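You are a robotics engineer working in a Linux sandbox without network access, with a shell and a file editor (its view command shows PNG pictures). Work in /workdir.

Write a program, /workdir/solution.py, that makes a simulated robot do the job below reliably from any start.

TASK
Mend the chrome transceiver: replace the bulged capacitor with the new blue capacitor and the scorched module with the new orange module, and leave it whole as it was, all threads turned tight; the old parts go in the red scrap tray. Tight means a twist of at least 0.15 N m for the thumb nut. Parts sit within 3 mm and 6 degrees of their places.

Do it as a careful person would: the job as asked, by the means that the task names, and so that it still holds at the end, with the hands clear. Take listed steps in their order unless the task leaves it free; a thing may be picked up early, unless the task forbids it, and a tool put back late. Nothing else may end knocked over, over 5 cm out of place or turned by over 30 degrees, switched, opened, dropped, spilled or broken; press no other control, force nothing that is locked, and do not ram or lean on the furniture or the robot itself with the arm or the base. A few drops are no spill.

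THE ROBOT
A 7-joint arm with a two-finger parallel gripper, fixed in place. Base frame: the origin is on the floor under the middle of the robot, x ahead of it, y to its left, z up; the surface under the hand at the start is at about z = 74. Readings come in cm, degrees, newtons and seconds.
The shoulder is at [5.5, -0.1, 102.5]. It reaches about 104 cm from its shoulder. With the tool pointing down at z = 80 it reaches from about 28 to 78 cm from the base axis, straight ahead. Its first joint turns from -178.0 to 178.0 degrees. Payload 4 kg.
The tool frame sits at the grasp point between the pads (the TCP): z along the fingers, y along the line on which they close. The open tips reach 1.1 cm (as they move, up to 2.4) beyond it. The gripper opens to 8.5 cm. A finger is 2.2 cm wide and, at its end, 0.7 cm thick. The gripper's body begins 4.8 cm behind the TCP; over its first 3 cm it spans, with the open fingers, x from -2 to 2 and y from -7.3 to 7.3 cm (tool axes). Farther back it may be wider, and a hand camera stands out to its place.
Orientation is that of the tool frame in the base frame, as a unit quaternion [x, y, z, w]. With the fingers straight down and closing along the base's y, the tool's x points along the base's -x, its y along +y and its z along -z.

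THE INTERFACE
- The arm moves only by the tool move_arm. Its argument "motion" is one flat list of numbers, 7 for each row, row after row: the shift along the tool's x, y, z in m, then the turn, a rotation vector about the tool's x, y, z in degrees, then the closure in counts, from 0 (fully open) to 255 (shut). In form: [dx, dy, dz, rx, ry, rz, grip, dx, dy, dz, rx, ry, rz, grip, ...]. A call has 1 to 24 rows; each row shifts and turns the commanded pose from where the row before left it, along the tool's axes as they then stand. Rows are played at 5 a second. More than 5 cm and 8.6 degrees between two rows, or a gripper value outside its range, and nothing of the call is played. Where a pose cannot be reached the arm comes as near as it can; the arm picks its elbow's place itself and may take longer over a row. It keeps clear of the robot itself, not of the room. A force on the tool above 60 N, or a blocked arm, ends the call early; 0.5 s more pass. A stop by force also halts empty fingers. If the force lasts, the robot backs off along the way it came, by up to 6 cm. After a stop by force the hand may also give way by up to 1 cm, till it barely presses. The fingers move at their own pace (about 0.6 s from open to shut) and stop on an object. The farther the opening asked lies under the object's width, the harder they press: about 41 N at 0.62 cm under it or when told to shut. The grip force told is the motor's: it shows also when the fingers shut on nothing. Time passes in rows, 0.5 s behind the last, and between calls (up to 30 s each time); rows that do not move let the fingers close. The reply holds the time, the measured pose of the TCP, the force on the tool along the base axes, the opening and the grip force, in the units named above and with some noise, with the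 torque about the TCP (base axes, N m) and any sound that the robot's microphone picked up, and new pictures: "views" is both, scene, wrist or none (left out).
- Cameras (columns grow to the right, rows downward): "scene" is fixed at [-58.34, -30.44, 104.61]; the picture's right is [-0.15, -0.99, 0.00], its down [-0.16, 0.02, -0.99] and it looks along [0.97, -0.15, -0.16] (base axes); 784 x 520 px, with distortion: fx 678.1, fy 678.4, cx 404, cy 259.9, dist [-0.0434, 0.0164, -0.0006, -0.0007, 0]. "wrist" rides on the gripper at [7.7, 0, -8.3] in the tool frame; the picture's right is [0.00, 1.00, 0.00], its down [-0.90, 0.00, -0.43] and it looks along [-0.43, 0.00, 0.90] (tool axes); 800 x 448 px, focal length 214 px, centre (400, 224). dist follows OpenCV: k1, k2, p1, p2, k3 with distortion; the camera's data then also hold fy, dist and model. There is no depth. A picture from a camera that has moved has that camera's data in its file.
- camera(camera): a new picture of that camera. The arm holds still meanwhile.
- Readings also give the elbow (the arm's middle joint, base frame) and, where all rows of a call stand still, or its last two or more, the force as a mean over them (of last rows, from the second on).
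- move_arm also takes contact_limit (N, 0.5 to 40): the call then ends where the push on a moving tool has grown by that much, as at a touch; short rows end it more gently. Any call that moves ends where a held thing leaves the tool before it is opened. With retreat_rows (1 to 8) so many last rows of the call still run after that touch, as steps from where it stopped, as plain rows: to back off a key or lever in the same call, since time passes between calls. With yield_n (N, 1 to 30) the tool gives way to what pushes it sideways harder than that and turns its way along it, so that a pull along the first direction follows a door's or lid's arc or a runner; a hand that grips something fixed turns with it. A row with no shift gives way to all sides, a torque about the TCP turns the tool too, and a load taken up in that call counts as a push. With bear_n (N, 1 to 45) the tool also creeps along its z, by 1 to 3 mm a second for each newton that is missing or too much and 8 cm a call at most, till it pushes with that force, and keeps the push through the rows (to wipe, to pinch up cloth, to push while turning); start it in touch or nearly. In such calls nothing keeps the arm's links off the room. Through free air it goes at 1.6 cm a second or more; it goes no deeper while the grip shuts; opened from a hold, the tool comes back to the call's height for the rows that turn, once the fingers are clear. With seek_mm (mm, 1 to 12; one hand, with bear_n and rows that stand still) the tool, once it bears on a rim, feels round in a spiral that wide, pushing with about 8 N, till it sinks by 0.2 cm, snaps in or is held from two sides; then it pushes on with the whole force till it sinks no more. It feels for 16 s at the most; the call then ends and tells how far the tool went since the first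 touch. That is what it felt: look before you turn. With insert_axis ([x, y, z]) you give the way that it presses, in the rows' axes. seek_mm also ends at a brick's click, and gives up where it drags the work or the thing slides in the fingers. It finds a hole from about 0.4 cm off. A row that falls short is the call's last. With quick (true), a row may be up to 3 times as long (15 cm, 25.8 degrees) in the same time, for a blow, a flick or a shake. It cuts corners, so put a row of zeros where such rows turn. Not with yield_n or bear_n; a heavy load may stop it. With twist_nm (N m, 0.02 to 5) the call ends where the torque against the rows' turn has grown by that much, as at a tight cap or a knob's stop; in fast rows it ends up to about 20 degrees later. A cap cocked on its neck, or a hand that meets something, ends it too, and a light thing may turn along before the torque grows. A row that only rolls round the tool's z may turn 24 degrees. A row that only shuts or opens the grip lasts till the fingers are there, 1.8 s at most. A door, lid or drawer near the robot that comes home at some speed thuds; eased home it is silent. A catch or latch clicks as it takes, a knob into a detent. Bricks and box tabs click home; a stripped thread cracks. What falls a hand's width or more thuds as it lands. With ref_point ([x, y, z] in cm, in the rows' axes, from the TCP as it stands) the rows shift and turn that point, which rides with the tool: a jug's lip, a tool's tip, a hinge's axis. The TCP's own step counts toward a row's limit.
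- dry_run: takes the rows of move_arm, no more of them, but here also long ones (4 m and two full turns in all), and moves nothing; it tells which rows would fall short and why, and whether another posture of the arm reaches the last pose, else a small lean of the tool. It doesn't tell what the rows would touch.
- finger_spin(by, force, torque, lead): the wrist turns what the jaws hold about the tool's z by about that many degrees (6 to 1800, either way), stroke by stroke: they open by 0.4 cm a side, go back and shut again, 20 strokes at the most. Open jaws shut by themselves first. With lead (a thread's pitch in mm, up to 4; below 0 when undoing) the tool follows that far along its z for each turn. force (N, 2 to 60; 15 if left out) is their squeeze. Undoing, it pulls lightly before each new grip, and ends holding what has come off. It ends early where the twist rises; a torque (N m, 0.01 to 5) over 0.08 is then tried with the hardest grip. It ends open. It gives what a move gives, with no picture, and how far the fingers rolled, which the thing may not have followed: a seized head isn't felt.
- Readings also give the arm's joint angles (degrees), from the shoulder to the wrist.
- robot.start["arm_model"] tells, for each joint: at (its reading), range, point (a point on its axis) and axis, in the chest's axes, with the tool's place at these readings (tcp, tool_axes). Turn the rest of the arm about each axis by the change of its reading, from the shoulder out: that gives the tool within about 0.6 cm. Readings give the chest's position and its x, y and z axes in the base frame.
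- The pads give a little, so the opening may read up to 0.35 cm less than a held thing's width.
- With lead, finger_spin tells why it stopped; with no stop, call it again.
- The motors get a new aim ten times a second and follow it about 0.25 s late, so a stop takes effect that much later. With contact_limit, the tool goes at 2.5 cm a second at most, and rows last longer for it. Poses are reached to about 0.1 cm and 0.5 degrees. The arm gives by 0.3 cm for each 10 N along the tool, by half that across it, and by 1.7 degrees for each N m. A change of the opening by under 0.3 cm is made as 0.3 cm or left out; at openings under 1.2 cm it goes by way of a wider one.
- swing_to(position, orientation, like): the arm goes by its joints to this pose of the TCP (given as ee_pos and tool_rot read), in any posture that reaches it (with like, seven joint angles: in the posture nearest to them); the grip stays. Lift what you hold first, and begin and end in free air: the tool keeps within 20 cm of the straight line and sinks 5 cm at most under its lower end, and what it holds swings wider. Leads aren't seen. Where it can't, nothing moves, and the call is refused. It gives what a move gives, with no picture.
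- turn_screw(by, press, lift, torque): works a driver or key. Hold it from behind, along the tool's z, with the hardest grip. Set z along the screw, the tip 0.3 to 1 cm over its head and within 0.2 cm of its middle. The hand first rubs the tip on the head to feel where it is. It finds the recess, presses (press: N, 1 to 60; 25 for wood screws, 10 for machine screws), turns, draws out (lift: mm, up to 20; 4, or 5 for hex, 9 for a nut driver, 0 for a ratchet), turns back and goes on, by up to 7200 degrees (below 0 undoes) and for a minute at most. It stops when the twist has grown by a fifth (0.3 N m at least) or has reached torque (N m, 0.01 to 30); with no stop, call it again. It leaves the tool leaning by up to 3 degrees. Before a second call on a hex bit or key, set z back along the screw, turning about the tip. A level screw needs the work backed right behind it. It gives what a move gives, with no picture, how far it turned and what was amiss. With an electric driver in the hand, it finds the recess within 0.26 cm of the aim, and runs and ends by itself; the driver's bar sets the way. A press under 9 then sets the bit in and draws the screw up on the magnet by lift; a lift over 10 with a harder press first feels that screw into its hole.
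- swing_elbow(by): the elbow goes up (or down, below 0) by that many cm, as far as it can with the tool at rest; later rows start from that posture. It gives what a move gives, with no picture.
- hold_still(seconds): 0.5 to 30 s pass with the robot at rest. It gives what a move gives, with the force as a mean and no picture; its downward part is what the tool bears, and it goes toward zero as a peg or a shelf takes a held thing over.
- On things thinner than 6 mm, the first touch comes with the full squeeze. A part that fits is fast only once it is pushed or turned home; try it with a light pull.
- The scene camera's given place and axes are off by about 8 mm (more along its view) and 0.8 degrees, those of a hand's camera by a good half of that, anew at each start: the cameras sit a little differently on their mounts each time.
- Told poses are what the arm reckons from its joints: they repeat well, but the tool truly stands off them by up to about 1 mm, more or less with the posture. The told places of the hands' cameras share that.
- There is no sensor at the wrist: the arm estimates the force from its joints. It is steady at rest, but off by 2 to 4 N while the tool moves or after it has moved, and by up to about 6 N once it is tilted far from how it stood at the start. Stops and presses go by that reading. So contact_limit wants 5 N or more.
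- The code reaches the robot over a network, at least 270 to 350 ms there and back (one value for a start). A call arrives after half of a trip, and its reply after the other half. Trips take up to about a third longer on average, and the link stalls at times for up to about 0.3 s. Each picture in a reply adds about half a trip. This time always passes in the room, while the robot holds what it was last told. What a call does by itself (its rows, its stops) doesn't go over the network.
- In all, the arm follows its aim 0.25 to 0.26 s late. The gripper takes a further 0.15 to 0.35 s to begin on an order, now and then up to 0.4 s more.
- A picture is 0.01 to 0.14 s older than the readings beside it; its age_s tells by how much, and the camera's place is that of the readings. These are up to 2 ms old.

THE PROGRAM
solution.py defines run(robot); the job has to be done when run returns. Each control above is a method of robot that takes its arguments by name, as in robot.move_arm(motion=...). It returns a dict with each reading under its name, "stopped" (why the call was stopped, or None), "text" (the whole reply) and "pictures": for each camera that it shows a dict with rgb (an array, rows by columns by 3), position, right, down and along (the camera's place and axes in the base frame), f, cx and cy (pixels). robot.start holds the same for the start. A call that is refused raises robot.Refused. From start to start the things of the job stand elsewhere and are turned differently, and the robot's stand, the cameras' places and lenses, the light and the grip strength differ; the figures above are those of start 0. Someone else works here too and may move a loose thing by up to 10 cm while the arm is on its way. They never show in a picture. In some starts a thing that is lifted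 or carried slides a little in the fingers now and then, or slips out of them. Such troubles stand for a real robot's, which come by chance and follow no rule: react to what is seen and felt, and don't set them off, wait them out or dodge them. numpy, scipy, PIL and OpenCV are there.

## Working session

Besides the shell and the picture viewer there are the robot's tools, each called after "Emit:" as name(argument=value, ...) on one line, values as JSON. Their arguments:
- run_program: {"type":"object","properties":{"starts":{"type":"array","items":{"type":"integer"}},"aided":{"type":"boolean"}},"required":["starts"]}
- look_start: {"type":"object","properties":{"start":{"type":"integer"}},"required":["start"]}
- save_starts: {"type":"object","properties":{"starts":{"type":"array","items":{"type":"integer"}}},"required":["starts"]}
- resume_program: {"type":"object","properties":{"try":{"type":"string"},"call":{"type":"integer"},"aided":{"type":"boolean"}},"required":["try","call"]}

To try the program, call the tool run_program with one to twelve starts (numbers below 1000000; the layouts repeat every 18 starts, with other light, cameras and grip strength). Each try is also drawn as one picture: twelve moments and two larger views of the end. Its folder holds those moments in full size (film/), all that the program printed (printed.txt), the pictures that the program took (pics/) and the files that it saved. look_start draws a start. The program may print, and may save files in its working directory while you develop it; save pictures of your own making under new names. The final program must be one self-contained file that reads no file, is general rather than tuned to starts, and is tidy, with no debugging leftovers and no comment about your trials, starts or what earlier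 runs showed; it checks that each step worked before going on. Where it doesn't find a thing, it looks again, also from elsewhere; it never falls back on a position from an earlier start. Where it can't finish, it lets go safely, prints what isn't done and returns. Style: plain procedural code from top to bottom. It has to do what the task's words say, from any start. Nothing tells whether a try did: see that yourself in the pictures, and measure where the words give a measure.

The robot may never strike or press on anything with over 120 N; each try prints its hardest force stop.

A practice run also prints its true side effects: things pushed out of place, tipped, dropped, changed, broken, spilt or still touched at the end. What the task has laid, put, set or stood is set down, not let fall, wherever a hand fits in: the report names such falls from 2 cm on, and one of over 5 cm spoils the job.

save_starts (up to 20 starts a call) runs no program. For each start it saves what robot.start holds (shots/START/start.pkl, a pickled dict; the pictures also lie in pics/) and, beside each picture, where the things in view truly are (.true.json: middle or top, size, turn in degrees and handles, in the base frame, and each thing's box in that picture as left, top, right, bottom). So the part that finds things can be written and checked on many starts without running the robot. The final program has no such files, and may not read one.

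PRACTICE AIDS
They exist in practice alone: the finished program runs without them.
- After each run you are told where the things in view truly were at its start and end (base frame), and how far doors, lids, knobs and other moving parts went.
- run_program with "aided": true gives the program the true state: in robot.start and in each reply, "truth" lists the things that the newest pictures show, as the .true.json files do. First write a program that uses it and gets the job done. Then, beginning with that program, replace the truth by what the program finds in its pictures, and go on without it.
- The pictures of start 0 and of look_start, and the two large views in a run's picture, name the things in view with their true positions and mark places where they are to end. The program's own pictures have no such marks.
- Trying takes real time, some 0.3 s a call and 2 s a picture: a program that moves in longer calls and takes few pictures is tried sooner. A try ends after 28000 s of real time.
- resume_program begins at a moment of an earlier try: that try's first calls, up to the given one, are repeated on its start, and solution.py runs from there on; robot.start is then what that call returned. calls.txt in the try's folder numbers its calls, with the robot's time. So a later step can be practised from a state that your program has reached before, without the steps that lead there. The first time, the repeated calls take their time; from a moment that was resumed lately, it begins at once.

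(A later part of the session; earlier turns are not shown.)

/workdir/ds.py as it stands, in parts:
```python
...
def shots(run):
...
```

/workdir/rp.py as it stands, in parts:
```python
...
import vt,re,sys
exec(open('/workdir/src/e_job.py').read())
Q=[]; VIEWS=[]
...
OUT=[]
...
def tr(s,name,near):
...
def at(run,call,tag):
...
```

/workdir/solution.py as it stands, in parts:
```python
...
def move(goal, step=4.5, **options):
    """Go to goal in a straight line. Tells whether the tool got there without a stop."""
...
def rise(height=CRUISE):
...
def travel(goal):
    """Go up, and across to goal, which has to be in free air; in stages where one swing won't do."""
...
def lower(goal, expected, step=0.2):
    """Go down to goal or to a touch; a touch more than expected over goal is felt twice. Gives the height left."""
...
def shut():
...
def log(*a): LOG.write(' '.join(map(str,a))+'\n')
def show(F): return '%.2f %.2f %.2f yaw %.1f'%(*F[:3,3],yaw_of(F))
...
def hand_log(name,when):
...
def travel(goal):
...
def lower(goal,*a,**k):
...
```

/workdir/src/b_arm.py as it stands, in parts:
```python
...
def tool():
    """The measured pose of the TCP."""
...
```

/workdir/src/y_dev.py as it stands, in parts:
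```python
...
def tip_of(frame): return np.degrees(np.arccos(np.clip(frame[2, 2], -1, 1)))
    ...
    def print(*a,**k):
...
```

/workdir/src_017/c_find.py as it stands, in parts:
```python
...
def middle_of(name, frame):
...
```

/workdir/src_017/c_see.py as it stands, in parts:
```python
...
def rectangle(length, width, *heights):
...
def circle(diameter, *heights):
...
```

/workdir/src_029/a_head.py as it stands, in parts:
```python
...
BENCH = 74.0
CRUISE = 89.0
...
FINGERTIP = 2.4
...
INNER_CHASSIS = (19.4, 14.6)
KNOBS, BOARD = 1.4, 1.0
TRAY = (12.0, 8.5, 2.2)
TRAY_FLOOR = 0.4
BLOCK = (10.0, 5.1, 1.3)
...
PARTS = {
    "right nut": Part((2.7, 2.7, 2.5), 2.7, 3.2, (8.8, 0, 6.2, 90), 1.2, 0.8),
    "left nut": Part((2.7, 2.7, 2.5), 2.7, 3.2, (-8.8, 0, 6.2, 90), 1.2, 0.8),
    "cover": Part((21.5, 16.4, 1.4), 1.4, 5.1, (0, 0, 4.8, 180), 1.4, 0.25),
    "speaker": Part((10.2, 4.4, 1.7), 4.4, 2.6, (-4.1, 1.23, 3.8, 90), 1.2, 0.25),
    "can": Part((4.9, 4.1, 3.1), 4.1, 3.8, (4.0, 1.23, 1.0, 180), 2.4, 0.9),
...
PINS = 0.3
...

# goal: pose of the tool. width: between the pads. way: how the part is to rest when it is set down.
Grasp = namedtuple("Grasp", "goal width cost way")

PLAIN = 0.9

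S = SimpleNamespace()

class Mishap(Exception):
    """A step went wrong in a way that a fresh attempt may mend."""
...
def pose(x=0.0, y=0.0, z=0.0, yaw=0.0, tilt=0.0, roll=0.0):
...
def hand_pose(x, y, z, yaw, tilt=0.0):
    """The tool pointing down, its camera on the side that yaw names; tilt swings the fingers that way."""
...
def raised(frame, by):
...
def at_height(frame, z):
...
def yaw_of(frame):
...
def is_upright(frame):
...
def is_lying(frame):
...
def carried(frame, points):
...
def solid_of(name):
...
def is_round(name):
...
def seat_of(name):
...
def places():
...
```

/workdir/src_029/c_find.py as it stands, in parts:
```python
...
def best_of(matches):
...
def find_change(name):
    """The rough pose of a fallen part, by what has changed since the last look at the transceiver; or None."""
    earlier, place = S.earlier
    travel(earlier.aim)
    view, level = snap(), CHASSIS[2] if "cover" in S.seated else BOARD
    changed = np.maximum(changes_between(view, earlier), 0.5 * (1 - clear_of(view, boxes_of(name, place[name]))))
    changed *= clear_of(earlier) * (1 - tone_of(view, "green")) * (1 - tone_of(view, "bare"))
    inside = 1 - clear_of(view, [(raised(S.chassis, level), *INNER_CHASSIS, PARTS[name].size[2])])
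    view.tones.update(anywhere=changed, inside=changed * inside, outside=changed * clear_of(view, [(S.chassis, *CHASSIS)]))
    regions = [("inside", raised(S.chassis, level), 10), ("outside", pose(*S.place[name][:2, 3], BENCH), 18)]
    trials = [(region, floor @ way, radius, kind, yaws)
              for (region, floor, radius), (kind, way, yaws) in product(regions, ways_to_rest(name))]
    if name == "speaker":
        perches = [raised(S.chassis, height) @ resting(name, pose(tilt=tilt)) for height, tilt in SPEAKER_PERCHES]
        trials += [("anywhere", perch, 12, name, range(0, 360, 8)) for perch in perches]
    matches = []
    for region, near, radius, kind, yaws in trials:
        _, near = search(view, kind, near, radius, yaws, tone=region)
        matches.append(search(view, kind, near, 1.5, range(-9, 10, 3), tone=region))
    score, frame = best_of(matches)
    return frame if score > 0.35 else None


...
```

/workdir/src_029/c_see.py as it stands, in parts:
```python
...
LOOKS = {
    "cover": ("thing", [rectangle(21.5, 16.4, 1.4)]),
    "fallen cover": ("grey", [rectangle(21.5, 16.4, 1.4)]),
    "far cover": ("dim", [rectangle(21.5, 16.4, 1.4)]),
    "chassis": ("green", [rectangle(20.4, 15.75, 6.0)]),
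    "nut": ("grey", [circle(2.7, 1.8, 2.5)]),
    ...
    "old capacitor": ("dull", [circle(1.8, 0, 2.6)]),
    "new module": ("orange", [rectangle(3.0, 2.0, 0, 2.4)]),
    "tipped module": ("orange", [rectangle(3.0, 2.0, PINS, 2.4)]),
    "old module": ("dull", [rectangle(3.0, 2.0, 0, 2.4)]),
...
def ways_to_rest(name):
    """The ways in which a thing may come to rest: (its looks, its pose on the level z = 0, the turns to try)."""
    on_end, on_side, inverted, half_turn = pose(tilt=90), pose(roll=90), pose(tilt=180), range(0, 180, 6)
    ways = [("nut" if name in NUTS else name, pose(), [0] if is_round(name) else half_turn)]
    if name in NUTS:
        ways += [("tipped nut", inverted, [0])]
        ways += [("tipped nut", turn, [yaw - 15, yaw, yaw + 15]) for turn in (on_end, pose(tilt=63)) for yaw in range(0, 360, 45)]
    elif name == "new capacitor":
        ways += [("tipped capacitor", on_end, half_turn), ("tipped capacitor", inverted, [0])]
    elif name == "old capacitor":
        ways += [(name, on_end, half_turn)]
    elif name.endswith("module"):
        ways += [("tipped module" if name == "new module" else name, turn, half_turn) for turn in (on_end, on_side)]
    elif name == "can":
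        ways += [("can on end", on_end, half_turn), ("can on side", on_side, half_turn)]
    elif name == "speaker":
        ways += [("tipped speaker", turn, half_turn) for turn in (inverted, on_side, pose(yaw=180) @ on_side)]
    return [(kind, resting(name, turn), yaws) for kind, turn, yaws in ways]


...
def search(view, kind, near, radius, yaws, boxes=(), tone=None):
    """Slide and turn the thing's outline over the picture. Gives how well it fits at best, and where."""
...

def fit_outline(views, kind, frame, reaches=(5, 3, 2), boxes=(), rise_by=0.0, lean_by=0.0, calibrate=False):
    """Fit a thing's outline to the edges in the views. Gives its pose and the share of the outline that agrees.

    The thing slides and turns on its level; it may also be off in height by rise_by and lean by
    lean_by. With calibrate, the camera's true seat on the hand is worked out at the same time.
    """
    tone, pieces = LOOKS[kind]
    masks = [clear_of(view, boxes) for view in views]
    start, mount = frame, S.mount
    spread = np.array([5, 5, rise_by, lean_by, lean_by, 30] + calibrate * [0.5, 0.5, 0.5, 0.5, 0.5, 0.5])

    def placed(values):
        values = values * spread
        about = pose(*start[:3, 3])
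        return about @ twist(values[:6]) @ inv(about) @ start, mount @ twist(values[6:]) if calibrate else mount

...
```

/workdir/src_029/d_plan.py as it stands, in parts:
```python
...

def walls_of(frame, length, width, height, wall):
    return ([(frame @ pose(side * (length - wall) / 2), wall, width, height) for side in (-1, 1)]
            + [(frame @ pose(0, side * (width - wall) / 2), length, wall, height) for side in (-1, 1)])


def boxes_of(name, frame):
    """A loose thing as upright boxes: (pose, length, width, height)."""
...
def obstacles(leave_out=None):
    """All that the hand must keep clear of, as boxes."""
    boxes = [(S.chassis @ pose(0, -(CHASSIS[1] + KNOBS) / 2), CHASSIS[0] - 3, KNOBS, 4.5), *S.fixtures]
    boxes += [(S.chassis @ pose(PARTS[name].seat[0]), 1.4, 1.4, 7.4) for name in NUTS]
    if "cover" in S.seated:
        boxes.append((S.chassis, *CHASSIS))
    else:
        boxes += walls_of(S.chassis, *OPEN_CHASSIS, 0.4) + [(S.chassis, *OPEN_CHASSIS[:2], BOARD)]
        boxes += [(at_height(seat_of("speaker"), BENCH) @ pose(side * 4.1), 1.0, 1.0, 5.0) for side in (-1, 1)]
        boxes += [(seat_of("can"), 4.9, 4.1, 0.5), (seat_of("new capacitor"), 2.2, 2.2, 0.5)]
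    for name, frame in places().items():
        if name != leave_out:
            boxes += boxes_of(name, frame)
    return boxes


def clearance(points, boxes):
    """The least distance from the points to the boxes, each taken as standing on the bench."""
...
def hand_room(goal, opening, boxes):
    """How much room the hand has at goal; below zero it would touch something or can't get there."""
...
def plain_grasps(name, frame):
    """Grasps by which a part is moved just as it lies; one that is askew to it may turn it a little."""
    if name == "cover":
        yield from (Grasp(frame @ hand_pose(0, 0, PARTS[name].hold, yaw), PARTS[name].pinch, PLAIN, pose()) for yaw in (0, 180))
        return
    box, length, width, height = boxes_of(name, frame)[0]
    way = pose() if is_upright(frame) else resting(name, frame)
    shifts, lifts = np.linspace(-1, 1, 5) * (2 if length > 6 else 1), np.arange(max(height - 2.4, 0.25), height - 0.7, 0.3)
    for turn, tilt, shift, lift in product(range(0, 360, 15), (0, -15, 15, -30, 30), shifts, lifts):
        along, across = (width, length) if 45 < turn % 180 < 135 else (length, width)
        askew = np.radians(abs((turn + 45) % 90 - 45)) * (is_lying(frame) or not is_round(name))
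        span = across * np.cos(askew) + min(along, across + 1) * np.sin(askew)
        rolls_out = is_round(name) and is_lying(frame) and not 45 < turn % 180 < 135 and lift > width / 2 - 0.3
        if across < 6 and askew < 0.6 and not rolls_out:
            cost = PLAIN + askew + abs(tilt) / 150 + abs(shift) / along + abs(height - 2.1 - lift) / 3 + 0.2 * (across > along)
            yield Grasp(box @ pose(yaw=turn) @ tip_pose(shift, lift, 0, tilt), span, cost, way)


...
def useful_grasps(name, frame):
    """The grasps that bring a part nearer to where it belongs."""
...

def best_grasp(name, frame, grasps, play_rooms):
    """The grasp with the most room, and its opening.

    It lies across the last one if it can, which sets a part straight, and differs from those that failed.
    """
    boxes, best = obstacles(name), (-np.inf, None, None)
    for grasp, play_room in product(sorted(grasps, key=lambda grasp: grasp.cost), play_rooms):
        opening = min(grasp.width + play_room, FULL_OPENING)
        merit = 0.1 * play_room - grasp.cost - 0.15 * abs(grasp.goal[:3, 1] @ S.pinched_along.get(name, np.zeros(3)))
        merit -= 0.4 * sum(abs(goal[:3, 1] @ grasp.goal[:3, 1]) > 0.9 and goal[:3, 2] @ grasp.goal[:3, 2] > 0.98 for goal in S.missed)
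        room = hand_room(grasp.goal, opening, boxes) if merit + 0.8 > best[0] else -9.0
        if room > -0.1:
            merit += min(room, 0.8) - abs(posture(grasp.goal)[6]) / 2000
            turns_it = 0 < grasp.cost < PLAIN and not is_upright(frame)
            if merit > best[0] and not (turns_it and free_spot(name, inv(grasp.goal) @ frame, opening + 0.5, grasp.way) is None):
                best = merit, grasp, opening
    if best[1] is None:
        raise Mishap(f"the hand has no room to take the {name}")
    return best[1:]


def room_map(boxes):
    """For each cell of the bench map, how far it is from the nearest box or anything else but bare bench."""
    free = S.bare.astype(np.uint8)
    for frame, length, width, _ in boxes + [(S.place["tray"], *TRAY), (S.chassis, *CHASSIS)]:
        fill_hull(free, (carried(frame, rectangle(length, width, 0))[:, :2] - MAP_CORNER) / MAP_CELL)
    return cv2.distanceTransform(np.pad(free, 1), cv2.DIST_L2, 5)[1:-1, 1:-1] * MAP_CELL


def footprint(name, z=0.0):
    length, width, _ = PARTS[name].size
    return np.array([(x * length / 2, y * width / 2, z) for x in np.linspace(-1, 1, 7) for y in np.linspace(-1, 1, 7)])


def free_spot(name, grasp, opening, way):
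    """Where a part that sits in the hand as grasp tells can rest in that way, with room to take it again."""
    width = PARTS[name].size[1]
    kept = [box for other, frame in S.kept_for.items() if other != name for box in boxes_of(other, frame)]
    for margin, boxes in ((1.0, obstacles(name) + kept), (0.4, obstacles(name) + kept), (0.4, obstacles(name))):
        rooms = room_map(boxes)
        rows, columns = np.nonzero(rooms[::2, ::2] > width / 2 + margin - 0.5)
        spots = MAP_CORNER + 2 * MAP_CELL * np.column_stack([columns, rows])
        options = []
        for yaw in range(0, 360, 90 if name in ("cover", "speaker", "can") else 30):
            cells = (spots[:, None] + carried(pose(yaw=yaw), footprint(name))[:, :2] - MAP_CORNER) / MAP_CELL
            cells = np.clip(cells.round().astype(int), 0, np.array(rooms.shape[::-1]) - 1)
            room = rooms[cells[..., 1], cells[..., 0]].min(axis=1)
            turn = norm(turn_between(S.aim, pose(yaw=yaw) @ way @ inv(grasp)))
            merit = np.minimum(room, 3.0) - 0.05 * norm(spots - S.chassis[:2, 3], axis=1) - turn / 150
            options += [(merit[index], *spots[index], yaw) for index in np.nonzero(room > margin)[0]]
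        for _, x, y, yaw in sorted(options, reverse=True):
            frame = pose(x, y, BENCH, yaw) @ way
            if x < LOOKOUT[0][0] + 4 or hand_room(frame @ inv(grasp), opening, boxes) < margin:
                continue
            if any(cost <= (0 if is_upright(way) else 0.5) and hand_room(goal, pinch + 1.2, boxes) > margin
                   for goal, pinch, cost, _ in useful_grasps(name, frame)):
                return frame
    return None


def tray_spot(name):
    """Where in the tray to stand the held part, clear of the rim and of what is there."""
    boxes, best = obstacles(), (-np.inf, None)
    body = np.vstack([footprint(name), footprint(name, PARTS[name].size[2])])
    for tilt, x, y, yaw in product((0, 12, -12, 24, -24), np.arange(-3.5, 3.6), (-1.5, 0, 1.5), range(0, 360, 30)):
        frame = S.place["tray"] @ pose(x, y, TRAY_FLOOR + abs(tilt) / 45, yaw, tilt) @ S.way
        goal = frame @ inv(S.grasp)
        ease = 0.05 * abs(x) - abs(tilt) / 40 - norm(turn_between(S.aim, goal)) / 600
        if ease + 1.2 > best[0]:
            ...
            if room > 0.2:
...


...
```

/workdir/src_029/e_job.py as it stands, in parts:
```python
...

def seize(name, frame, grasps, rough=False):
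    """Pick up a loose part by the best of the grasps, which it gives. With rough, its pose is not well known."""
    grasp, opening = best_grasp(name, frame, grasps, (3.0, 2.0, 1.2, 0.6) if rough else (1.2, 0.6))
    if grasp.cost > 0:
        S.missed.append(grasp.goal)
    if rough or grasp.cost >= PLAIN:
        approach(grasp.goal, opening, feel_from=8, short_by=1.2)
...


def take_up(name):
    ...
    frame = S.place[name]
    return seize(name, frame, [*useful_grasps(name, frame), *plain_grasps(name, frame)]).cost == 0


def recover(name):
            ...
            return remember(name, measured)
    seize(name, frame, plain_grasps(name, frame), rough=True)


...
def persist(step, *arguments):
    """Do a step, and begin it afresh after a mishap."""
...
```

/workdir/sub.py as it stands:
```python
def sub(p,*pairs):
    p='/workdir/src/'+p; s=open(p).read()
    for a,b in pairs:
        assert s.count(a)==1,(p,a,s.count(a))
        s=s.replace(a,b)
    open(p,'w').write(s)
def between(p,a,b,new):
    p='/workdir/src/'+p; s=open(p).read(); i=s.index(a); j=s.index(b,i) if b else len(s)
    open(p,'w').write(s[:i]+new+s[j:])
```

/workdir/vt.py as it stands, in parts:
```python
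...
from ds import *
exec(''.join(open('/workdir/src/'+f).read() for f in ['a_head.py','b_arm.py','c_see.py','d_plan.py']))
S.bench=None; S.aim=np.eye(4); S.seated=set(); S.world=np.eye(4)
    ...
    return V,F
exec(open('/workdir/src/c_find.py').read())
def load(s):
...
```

```bash
cd /workdir && python - <<'E'
from sub import *
sub('c_see.py',('''    "new module": ("orange", [rectangle(3.0, 2.0, 0, 2.4)]),
''','''    "tipped old capacitor": ("dull", [circle(1.8, PINS, 2.55)]),
    "new module": ("orange", [rectangle(3.0, 2.0, 0, 2.4)]),
'''),
('''        ways += [(name, on_end, half_turn)]
''','''        ways += [("tipped old capacitor", on_end, half_turn)]
'''),
('''boxes=(), rise_by=0.0, lean_by=0.0, calibrate=False):''','''boxes=(), tone=None, rise_by=0.0, lean_by=0.0, calibrate=False):'''),
('''    tone, pieces = LOOKS[kind]
    masks =''','''    tone, pieces = tone or LOOKS[kind][0], LOOKS[kind][1]
    masks ='''))
sub('c_find.py',('''        matches.append(search(view, kind, near, 1.5, range(-9, 10, 3), tone=region))
    score, frame = best_of(matches)
    return frame if score > 0.35 else None
''','''        score, near = search(view, kind, near, 1.5, range(-9, 10, 3), tone=region)
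        if score > 0.35:
            frame, share = fit_outline([view], kind, near, (4, 2), tone=region)
            OUT.append('%s t%.0f %.2f %.2f'%(region[:2],tip_of(frame),score,share))
            matches.append((score + share, frame if share > 0.5 else near))
    return best_of(matches)[1] if matches else None
'''))
E
cat > t20b.py <<'E'
from rp import *
vt.OUT=OUT
pat=sys.argv[1]
for run in sys.argv[2:]:
    L=shots(run); seen=set()
    for s in L:
        name=s['state']['fallen']
        if not s['tag'].startswith('find_change') or not re.search(pat,name): continue
        S.world=s['world']; c,t=tr(s,name,s['state']['place'][name][:3,3])
        key=(name,*np.round(c))
        if key in seen or not c[2]>70: continue
        seen.add(key); at(run,s['call'],'find_change'); t0=time.process_time()
        F=find_change(name)
        if F is None: print(run,s['call'],name,c,'NONE'); continue
        e=middle_of(name,F)-c
        dy=(yaw_of(S.world@F)-t['yaw']+45)%90-45
        print(run[-7:],s['call'],name[:7],np.round(c,1),'err',np.round(e,1),'dy %.0f'%dy,'t',t['tilt'],round(tip_of(F)),'<<<' if norm(e[:2])>0.6 or abs(e[2])>0.8 else '',*OUT,sep=' ')
E
python t20b.py capac 028_start1 028_start3 028_start4 028_start10 028_start2 028_start7 028_start9 028_start11 028_start13 | cut -c1-200
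```

```text
_start1 282 old cap [ 9.1  6.2 75.9] err [-0.1 -0.1 -0. ] dy -0 t 90 90  in t0 0.70 0.52 in t90 0.75 0.72
_start1 315 old cap [ 9.5  6.  75.9] err [-0.   0.4 -0. ] dy -14 t 90 90  in t0 0.67 0.44 in t90 0.76 0.38
_start1 421 old cap [ 2.1 -9.6 75.9] err [-3.4 -2.6 -1. ] dy 29 t 90 90 <<< in t90 0.50 0.22 ou t0 0.37 0.61 ou t90 0.51 0.73
_start3 255 old cap [-8.5  2.1 75.9] err [ 0.2 -0.   0.4] dy -1 t 90 0  in t0 0.84 0.82 in t90 0.76 0.69
_start3 266 old cap [-8.9  1.9 75.9] err [-0.  0. -0.] dy 3 t 90 90  in t0 0.82 0.68 in t90 0.84 0.72
_start3 922 new cap [  4.8 -11.7  74.9] err [0.  0.2 0.3] dy 30 t 90 180  ou t0 0.58 0.46 ou t90 0.57 0.35 ou t180 0.53 0.71
_start4 258 old cap [-0.7  5.2 75.9] err [ 0.2 -0.  -0. ] dy 1 t 90 90  in t0 0.77 0.50 in t90 0.78 0.71 ou t90 0.35 0.32
_start4 269 old cap [-1.3  5.6 75.9] err [ 0.3 -0.1 -0. ] dy 1 t 90 90  in t0 0.81 0.57 in t90 0.77 0.76
_start4 287 old cap [-3.1  6.7 75.9] err [ 0.3 -0.1  0. ] dy -0 t 90 90  in t0 0.72 0.43 in t90 0.74 0.55
_start4 333 old cap [-3.4  6.2 75.9] err [ 0.2  0.4 -0. ] dy 0 t 90 90  in t0 0.51 0.46 in t90 0.81 0.42
_start4 392 old cap [-3.6  6.4 75.9] err [ 0.3  0.3 -0. ] dy -12 t 90 90  in t0 0.77 0.41 in t90 0.80 0.57
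_start4 670 new cap [ 1.3  6.1 75.9] err [ 0.4 -0.4 -0. ] dy 0 t 90 90  in t0 0.57 0.54 in t90 0.72 0.84 in t180 0.69 0.41
_start4 681 new cap [ 1.6  5.9 75.9] err [ 0.4 -0.3 -0. ] dy -1 t 90 90  in t0 0.47 0.25 in t90 0.65 0.84 in t180 0.59 0.39
_start4 730 new cap [ 1.2  5.4 75.9] err [ -2.2 -12.2   0.3] dy -24 t 90 0 <<< in t0 0.68 0.50 in t90 0.59 0.31 in t180 0.52 0.42
start10 255 old cap [ 8.9  5.7 75.9] err [-0.  -0.1  0.4] dy -16 t 90 0  in t0 0.69 0.53 in t90 0.69 0.39
start10 327 old cap [ 8.4  6.3 75.9] err [ 0.2 -0.2 -0. ] dy -1 t 90 90  in t0 0.57 0.53 in t90 0.65 0.57
start10 397 old cap [ 8.3  4.6 75.9] err [ 0.2  0.  -0. ] dy 1 t 90 90  in t0 0.40 0.35 in t90 0.63 0.66
start10 410 old cap [ 8.7  4.6 75.9] err [ 0.3 -0.1 -0. ] dy 8 t 90 90  in t0 0.60 0.47 in t90 0.68 0.41
028_start10 2126 new capacitor [-12.38  -5.04  75.2 ] NONE
_start2 282 old cap [ 2.2 -5.  75.9] err [0.1 0.1 0. ] dy 0 t 90 90  in t0 0.82 0.58 in t90 0.87 0.78
_start2 583 new cap [-7.8 -4.5 75.9] err [ 0.1  0.1 -0. ] dy 1 t 90 90  in t0 0.41 0.33 in t90 0.56 0.89 in t180 0.51 0.42 ou t0 0.39 0.00
_start2 648 new cap [-7.4 -3.4 75.9] err [ 0.1 -0.  -0. ] dy -2 t 90 90  in t0 0.68 0.33 in t90 0.69 1.00 in t180 0.67 0.50
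_start7 255 old cap [19.9  0.6 75.3] err [-0.2 -0.1  0. ] dy 3 t 90 0  ou t0 0.79 0.89 ou t90 0.83 0.81
_start7 987 new cap [-1.3 -0.3 76.2] err [ 0.1 -0.1 -0. ] dy 34 t 0 0  in t0 0.87 1.00 in t90 0.62 0.33 in t180 0.76 0.62 ou t0 0.45 0.26
_start9 257 old cap [-3.9  1.3 76.5] err [-0.1 -0.1 -0.2] dy 2 t 0 0  in t0 0.45 0.88 in t90 0.35 0.47
_start9 548 new cap [-3.7  1.3 76.3] err [ 0.1 -0.1 -0.1] dy -28 t 31 180  in t0 0.67 0.46 in t90 0.64 0.53 in t180 0.69 0.50
start11 284 old cap [ 3.1  5.2 75.9] err [ 0.1 -0.2  0. ] dy -1 t 90 90  in t0 0.79 0.46 in t90 0.87 0.79
start11 603 new cap [ 2.9 -4.6 75.9] err [ 0.2 -0.2 -0. ] dy -1 t 90 90  in t0 0.39 0.29 in t90 0.58 0.82 in t180 0.50 0.58
start11 616 new cap [ 3.3 -3.8 75.9] err [ 0.  -0.1 -0. ] dy 0 t 90 90  in t0 0.42 0.38 in t90 0.56 0.85 in t180 0.51 0.46
start13 253 old cap [-3.2  3.6 75.9] err [-0.  -0.1 -0. ] dy -1 t 90 90  in t0 0.79 0.65 in t90 0.79 0.79
028_start13 756 new capacitor [11.87 -1.37 75.2 ] NONE
```

```bash
cd /workdir && python - <<'E'
from sub import *
sub('c_find.py',('''            matches.append((score + share, frame if share > 0.5 else near))
''','''            unlikely = name.endswith("capacitor") and not is_lying(frame)
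            matches.append((score + share - 0.3 * unlikely, frame if share > 0.5 else near))
'''))
E
python t20b.py 'can|speak|modu|nut' 028_start1 028_start3 028_start4 028_start10 028_start2 028_start7 028_start9 028_start11 028_start13 > v/t20_new.txt;  python - <<'E'
import re
old={}
for l in open('/workdir/v/t20_old.txt'):
    p=l.split()
    m=re.search(r'err (\[.*?\]) t (\S+) (\S+)',l)
    if m: old[(p[0],p[1])]=m.group(1)+' '+m.group(3)
for l in open('/workdir/v/t20_new.txt'):
    p=l.split(); m=re.search(r'^(.*?err \[.*?\] dy \S+ t \S+ \S+)',l)
    print(m.group(1) if m else l.strip(),'| old',old.get((p[0],p[1])))
E
```

```text
_start1 207 speaker [ -9.9 -14.3  74.8] err [-0.8  3.3  3.8] dy -14 t 180 35 | old [-0.8  3.3  3.8] 35
_start1 247 speaker [-24.6 -12.3  74.8] err [-0.2 -0.   0. ] dy 0 t 180 180 | old [-0.1  0.1  0. ] 180
_start3 209 speaker [-8.9 -7.4 80.8] err [0. 0. 0.] dy -0 t 0 0 | old [0.  0.1 0. ] 0
_start3 426 can [ 4.1  1.6 76.9] err [ 0.1  0.2 -0.4] dy 0 t 7 0 | old [-0.  -0.5  0.1] 90
028_start3 729 right nut [ 8.79 -0.05 82.  ] NONE | old None
_start4 212 speaker [-4.3  1.3 78.6] err [ 0.3 -0.1  0. ] dy -0 t 0 0 | old [ 0.4 -0.2  0. ] 0
_start4 429 can [ 3.4 -0.1 77. ] err [ 0.1 -0.2 -0.5] dy -0 t 8 0 | old [ 0.  -0.7  0. ] 90
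_start4 482 old mod [ 3.8  3.5 76.3] err [ 0.2  0.1 -0.3] dy -0 t 107 90 | old [ 0.2  0.3 -0.1] 0
_start4 522 new mod [ 4.6  1.1 76.7] err [ 0.4  0.  -0.7] dy 1 t 90 90 | old [ 0.3  0.  -0.7] 90
_start4 593 right n [17.2 -9.5 76.1] err [ 0.9  0.1 -0.8] dy 11 t 89 90 | old [ 0.8 -0.  -0.8] 90
start10 209 speaker [-4.1  1.2 78.6] err [0.2 0.  0. ] dy -0 t 0 0 | old [0.2 0.1 0. ] 0
start10 454 can [-20.8 -14.3  76.5] err [ 2.7  0.8 -0.5] dy -19 t 138 90 | old [ 3.   0.9 -0.5] 90
start10 1881 old mod [ 3.1 -2.6 76.3] err [ 0.1 -0.3 -0.3] dy 0 t 106 90 | old [ 0.1 -0.3 -0.1] 0
start10 1919 new mod [24.9 -1.8 75.2] err [ 0.1 -0.2 -0.2] dy -1 t 180 90 | old [ 0.  -0.1 -0. ] 0
start10 2014 right n [ 6.6 -2.7 76.2] err [ 0.2 -0.1  0. ] dy 33 t 67 63 | old [ 0.1 -0.   0. ] 63
_start2 236 speaker [-4.1  1.2 78.6] err [0.1 0.  0. ] dy 0 t 0 0 | old [0.2 0.1 0. ] 0
_start2 339 can [ 1.3 -1.4 77.6] err [-0.1 -0.1 -1.1] dy 2 t 129 0 | old [-0.1 -0.1 -1.1] 0
_start2 476 new mod [-2.8 -0.7 76.5] err [ 0.  -0.  -0.3] dy -1 t 26 0 | old [ 0.1 -0.2 -0.5] 90
_start2 525 right n [ 11.8 -12.2  75.3] err [0.2 0.2 0. ] dy 0 t 90 90 | old [0.1 0.1 0. ] 90
_start7 209 speaker [-4.   1.2 78.6] err [ 0.  -0.1  0. ] dy -0 t 0 0 | old [ 0.1 -0.   0. ] 0
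028_start7 301 can [  0.88 -17.1   75.5 ] NONE | old None
_start7 483 old mod [ 3.4  5.9 76. ] err [ 0.  -0.4  0.2] dy -2 t 90 0 | old [-0.1 -0.4  0.5] 90
028_start7 521 new module [12.2  -6.79 75.  ] NONE | old None
_start7 658 right n [ 8.8  0.  82. ] err [ 4.5  0.2 -6.8] dy -16 t 0 63 | old [ 4.5  0.2 -6.8] 63
_start9 209 speaker [-3.9  1.2 78.6] err [-0. -0.  0.] dy 0 t 0 0 | old [ 0.  -0.1  0. ] 0
_start9 295 can [-0.1 -2.6 77.1] err [-0.3  0.  -0.5] dy -1 t 13 0 | old [-0.3  0.1 -0.5] 0
_start9 348 old mod [ 4.2  1.4 77. ] err [ 0.1  0.2 -0.5] dy 1 t 11 90 | old [ 0.1  0.2 -0.5] 90
_start9 386 new mod [ 2.6  4.1 76.6] err [-0.1  0.  -0.4] dy -1 t 166 0 | old [-0.2 -0.1 -0.6] 90
_start9 479 right n [ 5.6 -5.9 77.5] err [-0.1 -0.5 -1.3] dy 41 t 90 63 | old [-0.1 -0.4 -1.3] 63
start11 207 speaker [ -9.7 -11.9  74.8] err [-0. -0.  0.] dy 2 t 180 180 | old [-0.1  0.5  1.4] 90
start11 324 can [ 4.   1.3 76.7] err [ 0.  -0.1 -0.2] dy 1 t 0 0 | old [-0.3 -0.7  0.3] 90
start11 397 old mod [-1.9 -2.1 76.2] err [-0. -0. -0.] dy 0 t 0 0 | old [ 0.  -0.   0.3] 90
start11 435 new mod [ 6.1 -3.  76.2] err [-0.1 -0.1 -0. ] dy -2 t 180 0 | old [-0.1 -0.2 -0.2] 90
start11 527 right n [-24.5 -14.8  75.2] err [-0.   0.1  0. ] dy 0 t 180 180 | old [0.9 0.6 0. ] 0
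start13 207 speaker [-6.3 -3.2 80.2] err [ 0.1  0.1 -0.3] dy -1 t 10 15 | old [-0.1 -0.  -0.3] 15
start13 322 can [ 5.2 -3.4 77.2] err [ 0.1 -0.2 -0.7] dy 9 t 160 0 | old [ 0.2 -0.1 -0.7] 0
start13 433 old mod [18.4  6.3 75.4] err [-14.5  -5.2   0.6] dy 24 t 90 90 | old [ 0.1  0.  -0.4] 90
start13 481 new mod [ 4.   0.5 76.6] err [-0.1  0.  -0.6] dy 9 t 66 90 | old [-0.1  0.  -0.6] 90
start13 552 right n [ 8.7 -2.3 76.3] err [0.1 0.2 0. ] dy 31 t 90 90 | old [0.1 0.2 0. ] 90
start13 574 right n [ 8.6 -2.8 76.3] err [-0.  -0.3  0. ] dy -11 t 90 90 | old [-0.1 -0.4  0. ] 90
start13 616 right n [ 8.3 -3.7 76.3] err [ 0.8 -0.1  0. ] dy 3 t 90 90 | old [ 0.2 -0.3  0. ] 90
start13 627 right n [ 7.8 -3.2 76.3] err [-0.6 -0.2 -0.1] dy 23 t 90 63 | old [-0.1 -0.2  0. ] 90
```

```bash
cd /workdir && grep -E "start13 433|start11 207|_start1 207|start11 527|_start3 426" v/t20_new.txt | cut -c1-330; python - <<'E'
from sub import *
between('c_find.py','''    matches = []
    for region, near, radius, kind, yaws in trials:''','''def find_fallen_cover''','''    matches = []
    for region, near, radius, kind, yaws in trials:
        _, near = search(view, kind, near, radius, yaws, tone=region)
        matches.append((*search(view, kind, near, 1.5, range(-9, 10, 3), tone=region), kind, region))
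    fits = []
    for score, near, kind, region in matches:
        if score > max(0.35, best_of(matches)[0] - 0.13):
            frame, share = fit_outline([view], kind, near, (4, 2), tone=region)
            unlikely = name.endswith("capacitor") and not is_lying(frame)
            fits.append((score + share - 0.3 * unlikely, frame if share > 0.5 else near))
    return best_of(fits)[1] if fits else None


''')
E
python t20b.py 'old mod' 028_start13
```

```text
_start1 207 speaker [ -9.9 -14.3  74.8] err [-0.8  3.3  3.8] dy -14 t 180 35 <<< ou t0 0.40 0.06 ou t180 0.37 0.15 ou t90 0.44 0.14 ou t90 0.44 0.15 an t35 0.53 0.28
_start3 426 can [ 4.1  1.6 76.9] err [ 0.1  0.2 -0.4] dy 0 t 7 0  in t0 0.48 0.75 in t90 0.47 0.49 in t90 0.52 0.58
start11 207 speaker [ -9.7 -11.9  74.8] err [-0. -0.  0.] dy 2 t 180 180  ou t0 0.56 0.25 ou t180 0.57 0.47 ou t90 0.66 0.21 ou t90 0.66 0.19 an t0 0.46 0.19 an t0 0.53 0.28 an t15 0.47 0.28 an t18 0.55 0.27 an t35 0.51 0.22
start11 527 right n [-24.5 -14.8  75.2] err [-0.   0.1  0. ] dy 0 t 180 180  ou t0 0.77 0.65 ou t180 0.72 1.00 ou t90 0.70 0.86 ou t90 0.71 0.89 ou t90 0.69 0.26 ou t90 0.74 0.42 ou t90 0.71 0.41 ou t90 0.69 0.68 ou t90 0.76 0.41 ou t90 0.75 0.51 ou t63 0.74 0.73 ou t63 0.75 0.77 ou t63 0.70 0.70 ou t63 0.77 0.64 ou t63 0.75 0.5
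start13 433 old mod [18.4  6.3 75.4] err [-14.5  -5.2   0.6] dy 24 t 90 90 <<< in t0 0.52 0.74 in t90 0.47 0.59 in t90 0.53 0.88 ou t0 0.70 0.52 ou t90 0.70 0.60 ou t90 0.71 0.40
start13 433 old mod [18.4  6.3 75.4] err [-0.3 -0.4  0.1] dy -0 t 90 90 
```

```bash
cd /workdir && python - <<'E'
from sub import *
sub('a_head.py',('''KNOBS, BOARD = 1.4, 1.0
''','''KNOBS, BOARD = 1.4, 1.0
SMALL_COMPONENTS = ((-8, 6.3), (0, 6.3), (5.8, 6.5), (7.3, 6.1), (-7.8, -5.8), (-6.5, -6), (1, -5.9), (3.5, -6), (5.5, -6), (7.5, -6))
'''),('''PLAIN = 0.9

S =''','''S ='''),
('''# goal: pose of the tool. width: between the pads. way: how the part is to rest when it is set down.
Grasp = namedtuple("Grasp", "goal width cost way")
''','''# goal: pose of the tool. width: between the pads. way: how the part is to rest when it is set down.
# cost: 0 for the grasp that puts a part in, and from PLAIN on for one that only moves it as it lies.
Grasp = namedtuple("Grasp", "goal width cost way")
PLAIN = 0.9
'''))
sub('d_plan.py',('''(seat_of("new capacitor"), 2.2, 2.2, 0.5)]
''','''(seat_of("new capacitor"), 2.2, 2.2, 0.5)]
        boxes += [(S.chassis @ pose(x, y), 1.0, 1.0, BOARD + 1.2) for x, y in SMALL_COMPONENTS]
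'''),
('''        if room > -0.1:
''','''        if room > -0.1 and all(hand_room(grasp.goal, width, boxes) > -0.1 for width in np.arange(grasp.width, opening - 0.3, 0.7)):
'''),
('''    if name == "cover":
        yield from (Grasp(frame @ hand_pose(0, 0, PARTS[name].hold, yaw), PARTS[name].pinch, PLAIN, pose()) for yaw in (0, 180))
        return
''',''),
('''    for margin, boxes in ((1.0, obstacles(name) + kept), (0.4, obstacles(name) + kept), (0.4, obstacles(name))):
''','''    for margin, spare, take_again in ((1.0, kept, True), (0.4, kept, True), (0.4, [], True), (0.4, [], False)):
        boxes = obstacles(name) + spare
'''),
('''            if any(cost <= (0 if is_upright(way) else 0.5) and hand_room(goal, pinch + 1.2, boxes) > margin
                   for goal, pinch, cost, _ in useful_grasps(name, frame)):
''','''            if not take_again or any(cost <= (0 if is_upright(way) else 0.5) and hand_room(goal, pinch + 1.2, boxes) > margin
                                     for goal, pinch, cost, _ in useful_grasps(name, frame)):
'''))
sub('e_job.py',('''    seize(name, frame, plain_grasps(name, frame), rough=True)
''','''    seize(name, frame, (upright_grasps if name == "cover" else plain_grasps)(name, frame), rough=True)
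'''),
('''    return seize(name, frame, [*useful_grasps(name, frame), *plain_grasps(name, frame)]).cost == 0
''','''    return seize(name, frame, [*useful_grasps(name, frame), *plain_grasps(name, frame)]).cost == 0
'''))
E
python t20.py 028_start1 028_start3 028_start4 028_start10 028_start2 028_start9 028_start11 028_start13 2>&1 | grep -E "NO ROOM|capac|c 1\.[5-9]|c 2|Error" | cut -c1-130
```

```text
_start1 247 speaker [-24.6 -12.3  74.8] err [-0.2 -0.   0. ] t 180 180 lean 0 o 8.5 c 1.58 
_start1 282 old capacitor [ 9.1  6.2 75.9] err [-0.1 -0.1 -0. ] t 90 90 NO ROOM 
_start1 315 old capacitor [ 9.5  6.  75.9] err [-0.   0.4 -0. ] t 90 90 lean 0 o 6.2 c 2.08 
_start1 421 old capacitor [ 2.1 -9.6 75.9] err [-3.4 -2.6 -1. ] t 90 90 lean 0 o 6.2 c 1.91 <<<
_start3 255 old capacitor [-8.5  2.1 75.9] err [-0.1  0.  -0. ] t 90 90 lean 15 o 3.5 c 2.18 
_start3 266 old capacitor [-8.9  1.9 75.9] err [-0.  0. -0.] t 90 90 lean 0 o 6.1 c 2.30 
_start3 922 new capacitor [  4.8 -11.7  74.9] err [0.  0.2 0.3] t 90 180 lean 0 o 4.8 c 0.92 
_start4 258 old capacitor [-0.7  5.2 75.9] err [ 0.2 -0.  -0. ] t 90 90 lean 30 o 4.9 c 2.28 
_start4 269 old capacitor [-1.3  5.6 75.9] err [ 0.3 -0.1 -0. ] t 90 90 lean 30 o 4.4 c 1.92 
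_start4 287 old capacitor [-3.1  6.7 75.9] err [ 0.3 -0.1  0. ] t 90 90 lean 30 o 3.7 c 2.30 
_start4 333 old capacitor [-3.4  6.2 75.9] err [ 0.2  0.4 -0. ] t 90 90 lean 15 o 4.7 c 2.04 
_start4 392 old capacitor [-3.6  6.4 75.9] err [ 0.3  0.3 -0. ] t 90 90 lean 30 o 3.0 c 1.92 
_start4 482 old module [ 3.8  3.5 76.3] err [ 0.2  0.1 -0.3] t 107 90 lean 0 o 6.0 c 1.52 
_start4 670 new capacitor [ 1.3  6.1 75.9] err [ 0.4 -0.4 -0. ] t 90 90 lean 0 o 5.4 c 1.38 
_start4 681 new capacitor [ 1.6  5.9 75.9] err [ 0.4 -0.3 -0. ] t 90 90 lean 0 o 6.0 c 2.01 
_start4 730 new capacitor [ 1.2  5.4 75.9] err [-0.1 -0.2 -0. ] t 90 90 lean 30 o 5.4 c 1.68 
start10 255 old capacitor [ 8.9  5.7 75.9] err [0.2 0.  0. ] t 90 90 lean 15 o 6.1 c 1.85 
start10 327 old capacitor [ 8.4  6.3 75.9] err [ 0.2 -0.2 -0. ] t 90 90 lean 0 o 4.3 c 1.92 
start10 397 old capacitor [ 8.3  4.6 75.9] err [ 0.2  0.  -0. ] t 90 90 NO ROOM 
start10 410 old capacitor [ 8.7  4.6 75.9] err [ 0.3 -0.1 -0. ] t 90 90 lean 15 o 5.1 c 2.20 
028_start10 2126 new capacitor [-12.38  -5.04  75.2 ] NONE
_start2 282 old capacitor [ 2.2 -5.  75.9] err [0.1 0.1 0. ] t 90 90 lean 15 o 5.4 c 1.55 
_start2 583 new capacitor [-7.8 -4.5 75.9] err [ 0.1  0.1 -0. ] t 90 90 lean 30 o 3.6 c 2.24 
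_start2 648 new capacitor [-7.4 -3.4 75.9] err [ 0.1 -0.  -0. ] t 90 90 lean 0 o 3.4 c 1.92 
_start9 257 old capacitor [-3.9  1.3 76.5] err [-0.1 -0.1 -0.2] t 0 0 lean 0 o 4.8 c 0.90 
_start9 479 right nut [ 5.6 -5.9 77.5] err [-0.1 -0.5 -1.3] t 90 63 lean 0 o 4.4 c 1.77 <<<
_start9 548 new capacitor [-3.7  1.3 76.3] err [-0.2 -0.2 -0.4] t 31 90 lean 0 o 5.8 c 1.71 
start11 207 speaker [ -9.7 -11.9  74.8] err [-0. -0.  0.] t 180 180 lean 15 o 8.5 c 1.67 
start11 284 old capacitor [ 3.1  5.2 75.9] err [ 0.1 -0.2  0. ] t 90 90 lean 30 o 4.8 c 1.38 
start11 603 new capacitor [ 2.9 -4.6 75.9] err [ 0.2 -0.2 -0. ] t 90 90 lean 15 o 5.4 c 1.58 
start11 616 new capacitor [ 3.3 -3.8 75.9] err [ 0.  -0.1 -0. ] t 90 90 lean 0 o 5.4 c 1.28 
start13 253 old capacitor [-3.2  3.6 75.9] err [-0.  -0.1 -0. ] t 90 90 lean 0 o 5.4 c 1.45 
start13 552 right nut [ 8.7 -2.3 76.3] err [0.1 0.2 0. ] t 90 90 lean 0 o 4.1 c 1.79 
start13 574 right nut [ 8.6 -2.8 76.3] err [-0.  -0.3  0. ] t 90 90 lean 30 o 5.5 c 2.29 
028_start13 756 new capacitor [11.87 -1.37 75.2 ] NONE
```

```bash
cd /workdir && python - <<'E'
from sub import *
sub('d_plan.py',('''def room_map(boxes):''','''def best_stroke(name, frame):
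    """How the shut fingertips can draw a part from a tight place on the board: their poses at the start and the end."""
    boxes, body, middle = obstacles(name), carried(frame, solid_of(name)), middle_of(name, frame)
    sides = [box for box in boxes if box[0][2, 3] + box[3] > BENCH + BOARD + 0.1]
    tight, top, options = min(clearance(body, sides), 0), body[:, 2].max() + FINGERTIP, []
    for heading, length in product(range(0, 360, 15), (1.5, 2.5, 3.5)):
        way = pose(yaw=heading)[:3, 0]
        steps = np.arange(0, length + 0.1, 0.5)
        if min(clearance(body + step * way, sides) for step in steps) < tight - 0.15:
            continue
        gain = min(clearance(body + length * way, sides), 2) + 0.3 * is_round(name) * abs(way @ frame[:3, 2])
        for yaw, ahead in product(range(0, 180, 30), (0, 0.6)):
            poses = [hand_pose(*(middle + (ahead + step) * way)[:2], top, yaw) for step in steps]
            if not options or gain - ahead / 3 > best_of(options)[0]:
                if all(hand_room(goal, 0, boxes) > 0 for goal in poses):
                    options.append((gain - ahead / 3, poses[0], poses[-1]))
    return best_of(options)[1:] if options else None


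def room_map(boxes):'''),
('''def best_grasp(name, frame, grasps, play_rooms):
    """The grasp with the most room, and its opening.
''','''def best_grasp(name, frame, grasps, play_rooms):
    """The grasp with the most room and its opening, or None twice where none has room.
'''),
('''    if best[1] is None:
        raise Mishap(f"the hand has no room to take the {name}")
    return best[1:]
''','''    return best[1:]
'''))
sub('e_job.py',('''def seize(name, frame, grasps, rough=False):''','''def draw_out(start, end):
    """Press the shut fingertips on a part, and draw it along under them."""
    shut()
    travel(at_height(start, CRUISE))
    move(raised(start, 5))
    lower(raised(start, -0.8), 1.6)
    move(at_height(end, S.aim[2, 3]), step=0.2, contact_limit=8)
    S.aim = tool()
    rise()


def seize(name, frame, grasps, rough=False):'''),
('''    if grasp.cost > 0:
        S.missed.append(grasp.goal)
''','''    if rough and name != "cover" and (grasp is None or grasp.cost > AWKWARD) and len(S.missed) % 3 < 2:
        stroke = best_stroke(name, frame)
        if stroke is not None:
            S.missed.append(stroke[0])
            draw_out(*stroke)
            raise Mishap(f"the {name} had to be drawn into the open")
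    if grasp is None:
        raise Mishap(f"the hand has no room to take the {name}")
    if grasp.cost > 0:
        S.missed.append(grasp.goal)
'''))
sub('a_head.py',('PLAIN = 0.9\n','PLAIN, AWKWARD = 0.9, 1.6\n'))
E
cat > exp.py <<'E'
# exp.py run call body.py : dev build + restored state + body
import sys,pickle,subprocess,numpy as np,base64,zlib
from rp import *
r,call,body=sys.argv[1],int(sys.argv[2]),sys.argv[3]
L=shots(r); s=[s for s in L if s['call']==call][0]
st=dict(s['state']); st['bare']=np.load(f'runs/{r}/bare.npy')
E=[x for x in L if x['call']<call and x['tag'].startswith('find_chassis')]
if E and st['fallen']:
    v=load(E[-1]); v.rgb=cv2.imencode('.jpg',v.rgb.astype(np.uint8),[cv2.IMWRITE_JPEG_QUALITY,97])[1]; st['earlier']=(v,places())
subprocess.run(['./build.sh'])
open('solution.py','a').write(f'''

import base64,zlib
STATE=pickle.loads(zlib.decompress(base64.b64decode({base64.b64encode(zlib.compress(pickle.dumps(st)))!r})))
if 'earlier' in STATE: STATE['earlier'][0].rgb=cv2.imdecode(STATE['earlier'][0].rgb,1).astype(np.float32)
{open(body).read()}
def _run(robot):
    for k,x in STATE.items(): setattr(S,k,x)
    S.robot,S.reply=robot,robot.start; S.lifted=id(getattr(S,'grasp',0)); S.aim=tool()
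    body()
''')
E
cat > b0.py <<'E'
def body():
    name=S.fallen
    if name.startswith('old'): persist(discard,name)
    else: persist(fetch,name); hand_log(name,'again'); persist(park,name)
    log('!! RESULT ok')
E
cat > t23.py <<'E'
from rp import *
for run,call,name in [('028_start1',282,'old capacitor'),('028_start3',252,'old capacitor'),('028_start3',266,'old capacitor'),('028_start4',255,'old capacitor'),('028_start4',287,'old capacitor'),('028_start10',252,'old capacitor'),('028_start2',583,'new capacitor'),('028_start13',552,'right nut')]:
    s=at(run,call,'find_change'); F=find_change(name); t0=time.process_time(); r=best_stroke(name,F)
    print(run,call,middle_of(name,F),None if r is None else (show(r[0]),r[1][:2,3]),'%.1fs'%(time.process_time()-t0))
E
python t23.py; python exp.py 028_start1 282 b0.py
```

```text
028_start1 282 [ 8.97  6.12 75.9 ] ('8.97 6.12 79.20 yaw -180.00', array([8.06, 2.74])) 0.7s
028_start3 252 [-8.62  2.18 75.9 ] ('-8.62 2.18 79.20 yaw -180.00', array([-7.56,  3.24])) 0.5s
028_start3 266 [-8.91  1.89 75.9 ] ('-8.39 2.19 79.20 yaw -180.00', array([-7.09,  2.94])) 0.6s
028_start4 255 [-0.52  5.1  75.9 ] ('-0.52 5.10 79.20 yaw -180.00', array([-1.27,  3.81])) 0.6s
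028_start4 287 [-2.81  6.66 75.9 ] None 0.7s
028_start10 252 [ 9.06  5.71 75.9 ] ('8.54 5.41 79.20 yaw -180.00', array([7.24, 4.66])) 2.0s
028_start2 583 [-7.71 -4.42 75.9 ] ('-7.71 -4.42 79.20 yaw -180.00', array([-7.32, -2.97])) 0.9s
028_start13 552 [ 8.76 -2.11 76.35] ('8.76 -2.11 80.10 yaw -180.00', array([ 7.7 , -3.17])) 0.6s
```

```bash
cd /workdir && python - <<'E'
from sub import *
between('d_plan.py','def best_stroke','def room_map','''def best_stroke(name, frame):
    """How the shut fingertips can draw a part from a tight place: their poses at the start and the end, or None."""
    box, length, width, height = boxes_of(name, frame)[0]
    boxes, body, best = obstacles(name), carried(box, footprint(length, width, 1.0)), (-np.inf, None)
    walls = [wall for wall in boxes if wall[0][2, 3] + wall[3] > box[2, 3] + 1.0]
    tight = min(clearance(body, walls), 0)
    for heading, reach in product(range(0, 360, 15), (3.5, 2.5, 1.5)):
        way, steps = pose(yaw=heading)[:3, 0], np.arange(0, reach + 0.1, 0.5)
        rooms = [clearance(body + step * way, walls) for step in steps]
        if min(rooms) < tight - 0.2:
            continue
        for yaw, ahead in product(range(0, 180, 30), (0, 0.6)):
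            merit = min(rooms[-1], 2) + 0.3 * is_round(name) * abs(way @ frame[:3, 2]) - ahead / 3
            poses = [hand_pose(*box[:3, 3] + (ahead + step) * way + (0, 0, height + FINGERTIP), yaw) for step in steps]
            if merit > best[0] and all(hand_room(goal, 0, boxes) > 0 for goal in poses):
                best = merit, (poses[0], poses[-1])
    return best[1]


''')
between('d_plan.py','def footprint','def free_spot','')
sub('d_plan.py',('''def walls_of(''','''def footprint(length, width, z=0.0):
    return np.array([(x * length / 2, y * width / 2, z) for x in np.linspace(-1, 1, 7) for y in np.linspace(-1, 1, 7)])


def walls_of('''),
('''    width = PARTS[name].size[1]
''','''    length, width, _ = PARTS[name].size
'''),
('footprint(name))[:, :2]','footprint(length, width))[:, :2]'),
('np.vstack([footprint(name), footprint(name, PARTS[name].size[2])])','np.vstack([footprint(*PARTS[name].size[:2]), footprint(*PARTS[name].size)])'))
E
python t23.py; python exp.py 028_start1 282 b0.py
```

```text
028_start1 282 [ 8.97  6.12 75.9 ] ('8.97 6.12 79.20 yaw -180.00', array([8.06, 2.74])) 1.2s
028_start3 252 [-8.62  2.18 75.9 ] ('-8.62 2.18 79.20 yaw -180.00', array([-5.12,  2.18])) 0.5s
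028_start3 266 [-8.91  1.89 75.9 ] ('-8.31 1.89 79.20 yaw -90.00', array([-4.81,  1.89])) 0.5s
028_start4 255 [-0.52  5.1  75.9 ] ('-0.52 5.10 79.20 yaw -180.00', array([-1.42,  1.72])) 0.5s
028_start4 287 [-2.81  6.66 75.9 ] None 0.6s
028_start10 252 [ 9.06  5.71 75.9 ] ('8.76 5.19 79.20 yaw -180.00', array([7.51, 3.03])) 2.0s
028_start2 583 [-7.71 -4.42 75.9 ] ('-7.71 -4.42 79.20 yaw -180.00', array([-7.32, -2.97])) 0.7s
028_start13 552 [ 8.76 -2.11 76.35] ('8.76 -2.11 80.10 yaw -180.00', array([ 5.26, -2.11])) 0.6s
```

Emit:
resume_program(try="028_start1", call=282, aided=true)

```text
start 1: the program ran to its end; ended at 1399 s after 117 calls; force stops 0; side effects: rp bulged was dropped, not set down; picture: runs/031_start1/film.png
truly, at the start (base frame, cm): chrome cover middle [43.0, -35.9, 81.0], turned -135.0 degrees; blue capacitor middle [31.4, -25.6, 74.9], turned -136.0 degrees; orange module middle [13.5, -47.5, 75.2], turned 123.0 degrees; thumb nut middle [49.2, -29.7, 81.4], turned -135.0 degrees; thumb nut middle [36.8, -42.1, 81.4], turned -135.0 degrees; red scrap tray top [30.6, -49.9, 74.4], turned -148.0 degrees; red scrap tray middle [30.6, -49.9, 75.1], turned -148.0 degrees; short bubble sheet middle [14.0, -61.4, 74.2], its own corners [[10.5, -47.9, 74.2], [0.6, -57.8, 74.2], [17.5, -74.8, 74.2], [27.4, -64.9, 74.2]], 100% lying open
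truly, at the end (base frame, cm): loudspeaker middle [28.8, -50.5, 75.4], turned -63.0 degrees; chrome cover middle [61.5, -17.7, 76.2], turned -135.0 degrees; blue capacitor middle [29.6, -60.6, 75.2], turned -171.0 degrees; orange module middle [13.5, -47.5, 75.2], turned 123.0 degrees; screening can middle [27.5, -30.2, 75.5], turned -135.0 degrees; thumb nut middle [21.8, -34.4, 75.2], turned -106.0 degrees; thumb nut middle [32.4, -25.3, 75.2], turned -165.0 degrees; bulged capacitor middle [39.1, -43.5, 75.9], turned 59.0 degrees; scorched module middle [41.0, -39.6, 76.2], turned -135.0 degrees; red scrap tray top [30.6, -49.9, 74.4], turned -148.0 degrees; red scrap tray middle [30.6, -49.9, 75.1], turned -148.0 degrees; short bubble sheet middle [14.0, -61.4, 74.2], its own corners [[10.5, -47.9, 74.2], [0.6, -57.8, 74.2], [17.5, -74.8, 74.2], [27.4, -64.9, 74.2]], 100% lying open; transceiver chassis middle [42.5, -35.5, 77.7], turned -135.0 degrees; transceiver leaflet middle [63.0, -49.5, 87.3], turned -139.0 degrees
the old capacitor had to be drawn into the open: trying again
the old capacitor had to be drawn into the open: trying again
the fingers came down on something: trying again
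the fingers came down on something: trying again
something is in the way of the old capacitor: trying again
sim 1398.8 real 232 cpu 57
```

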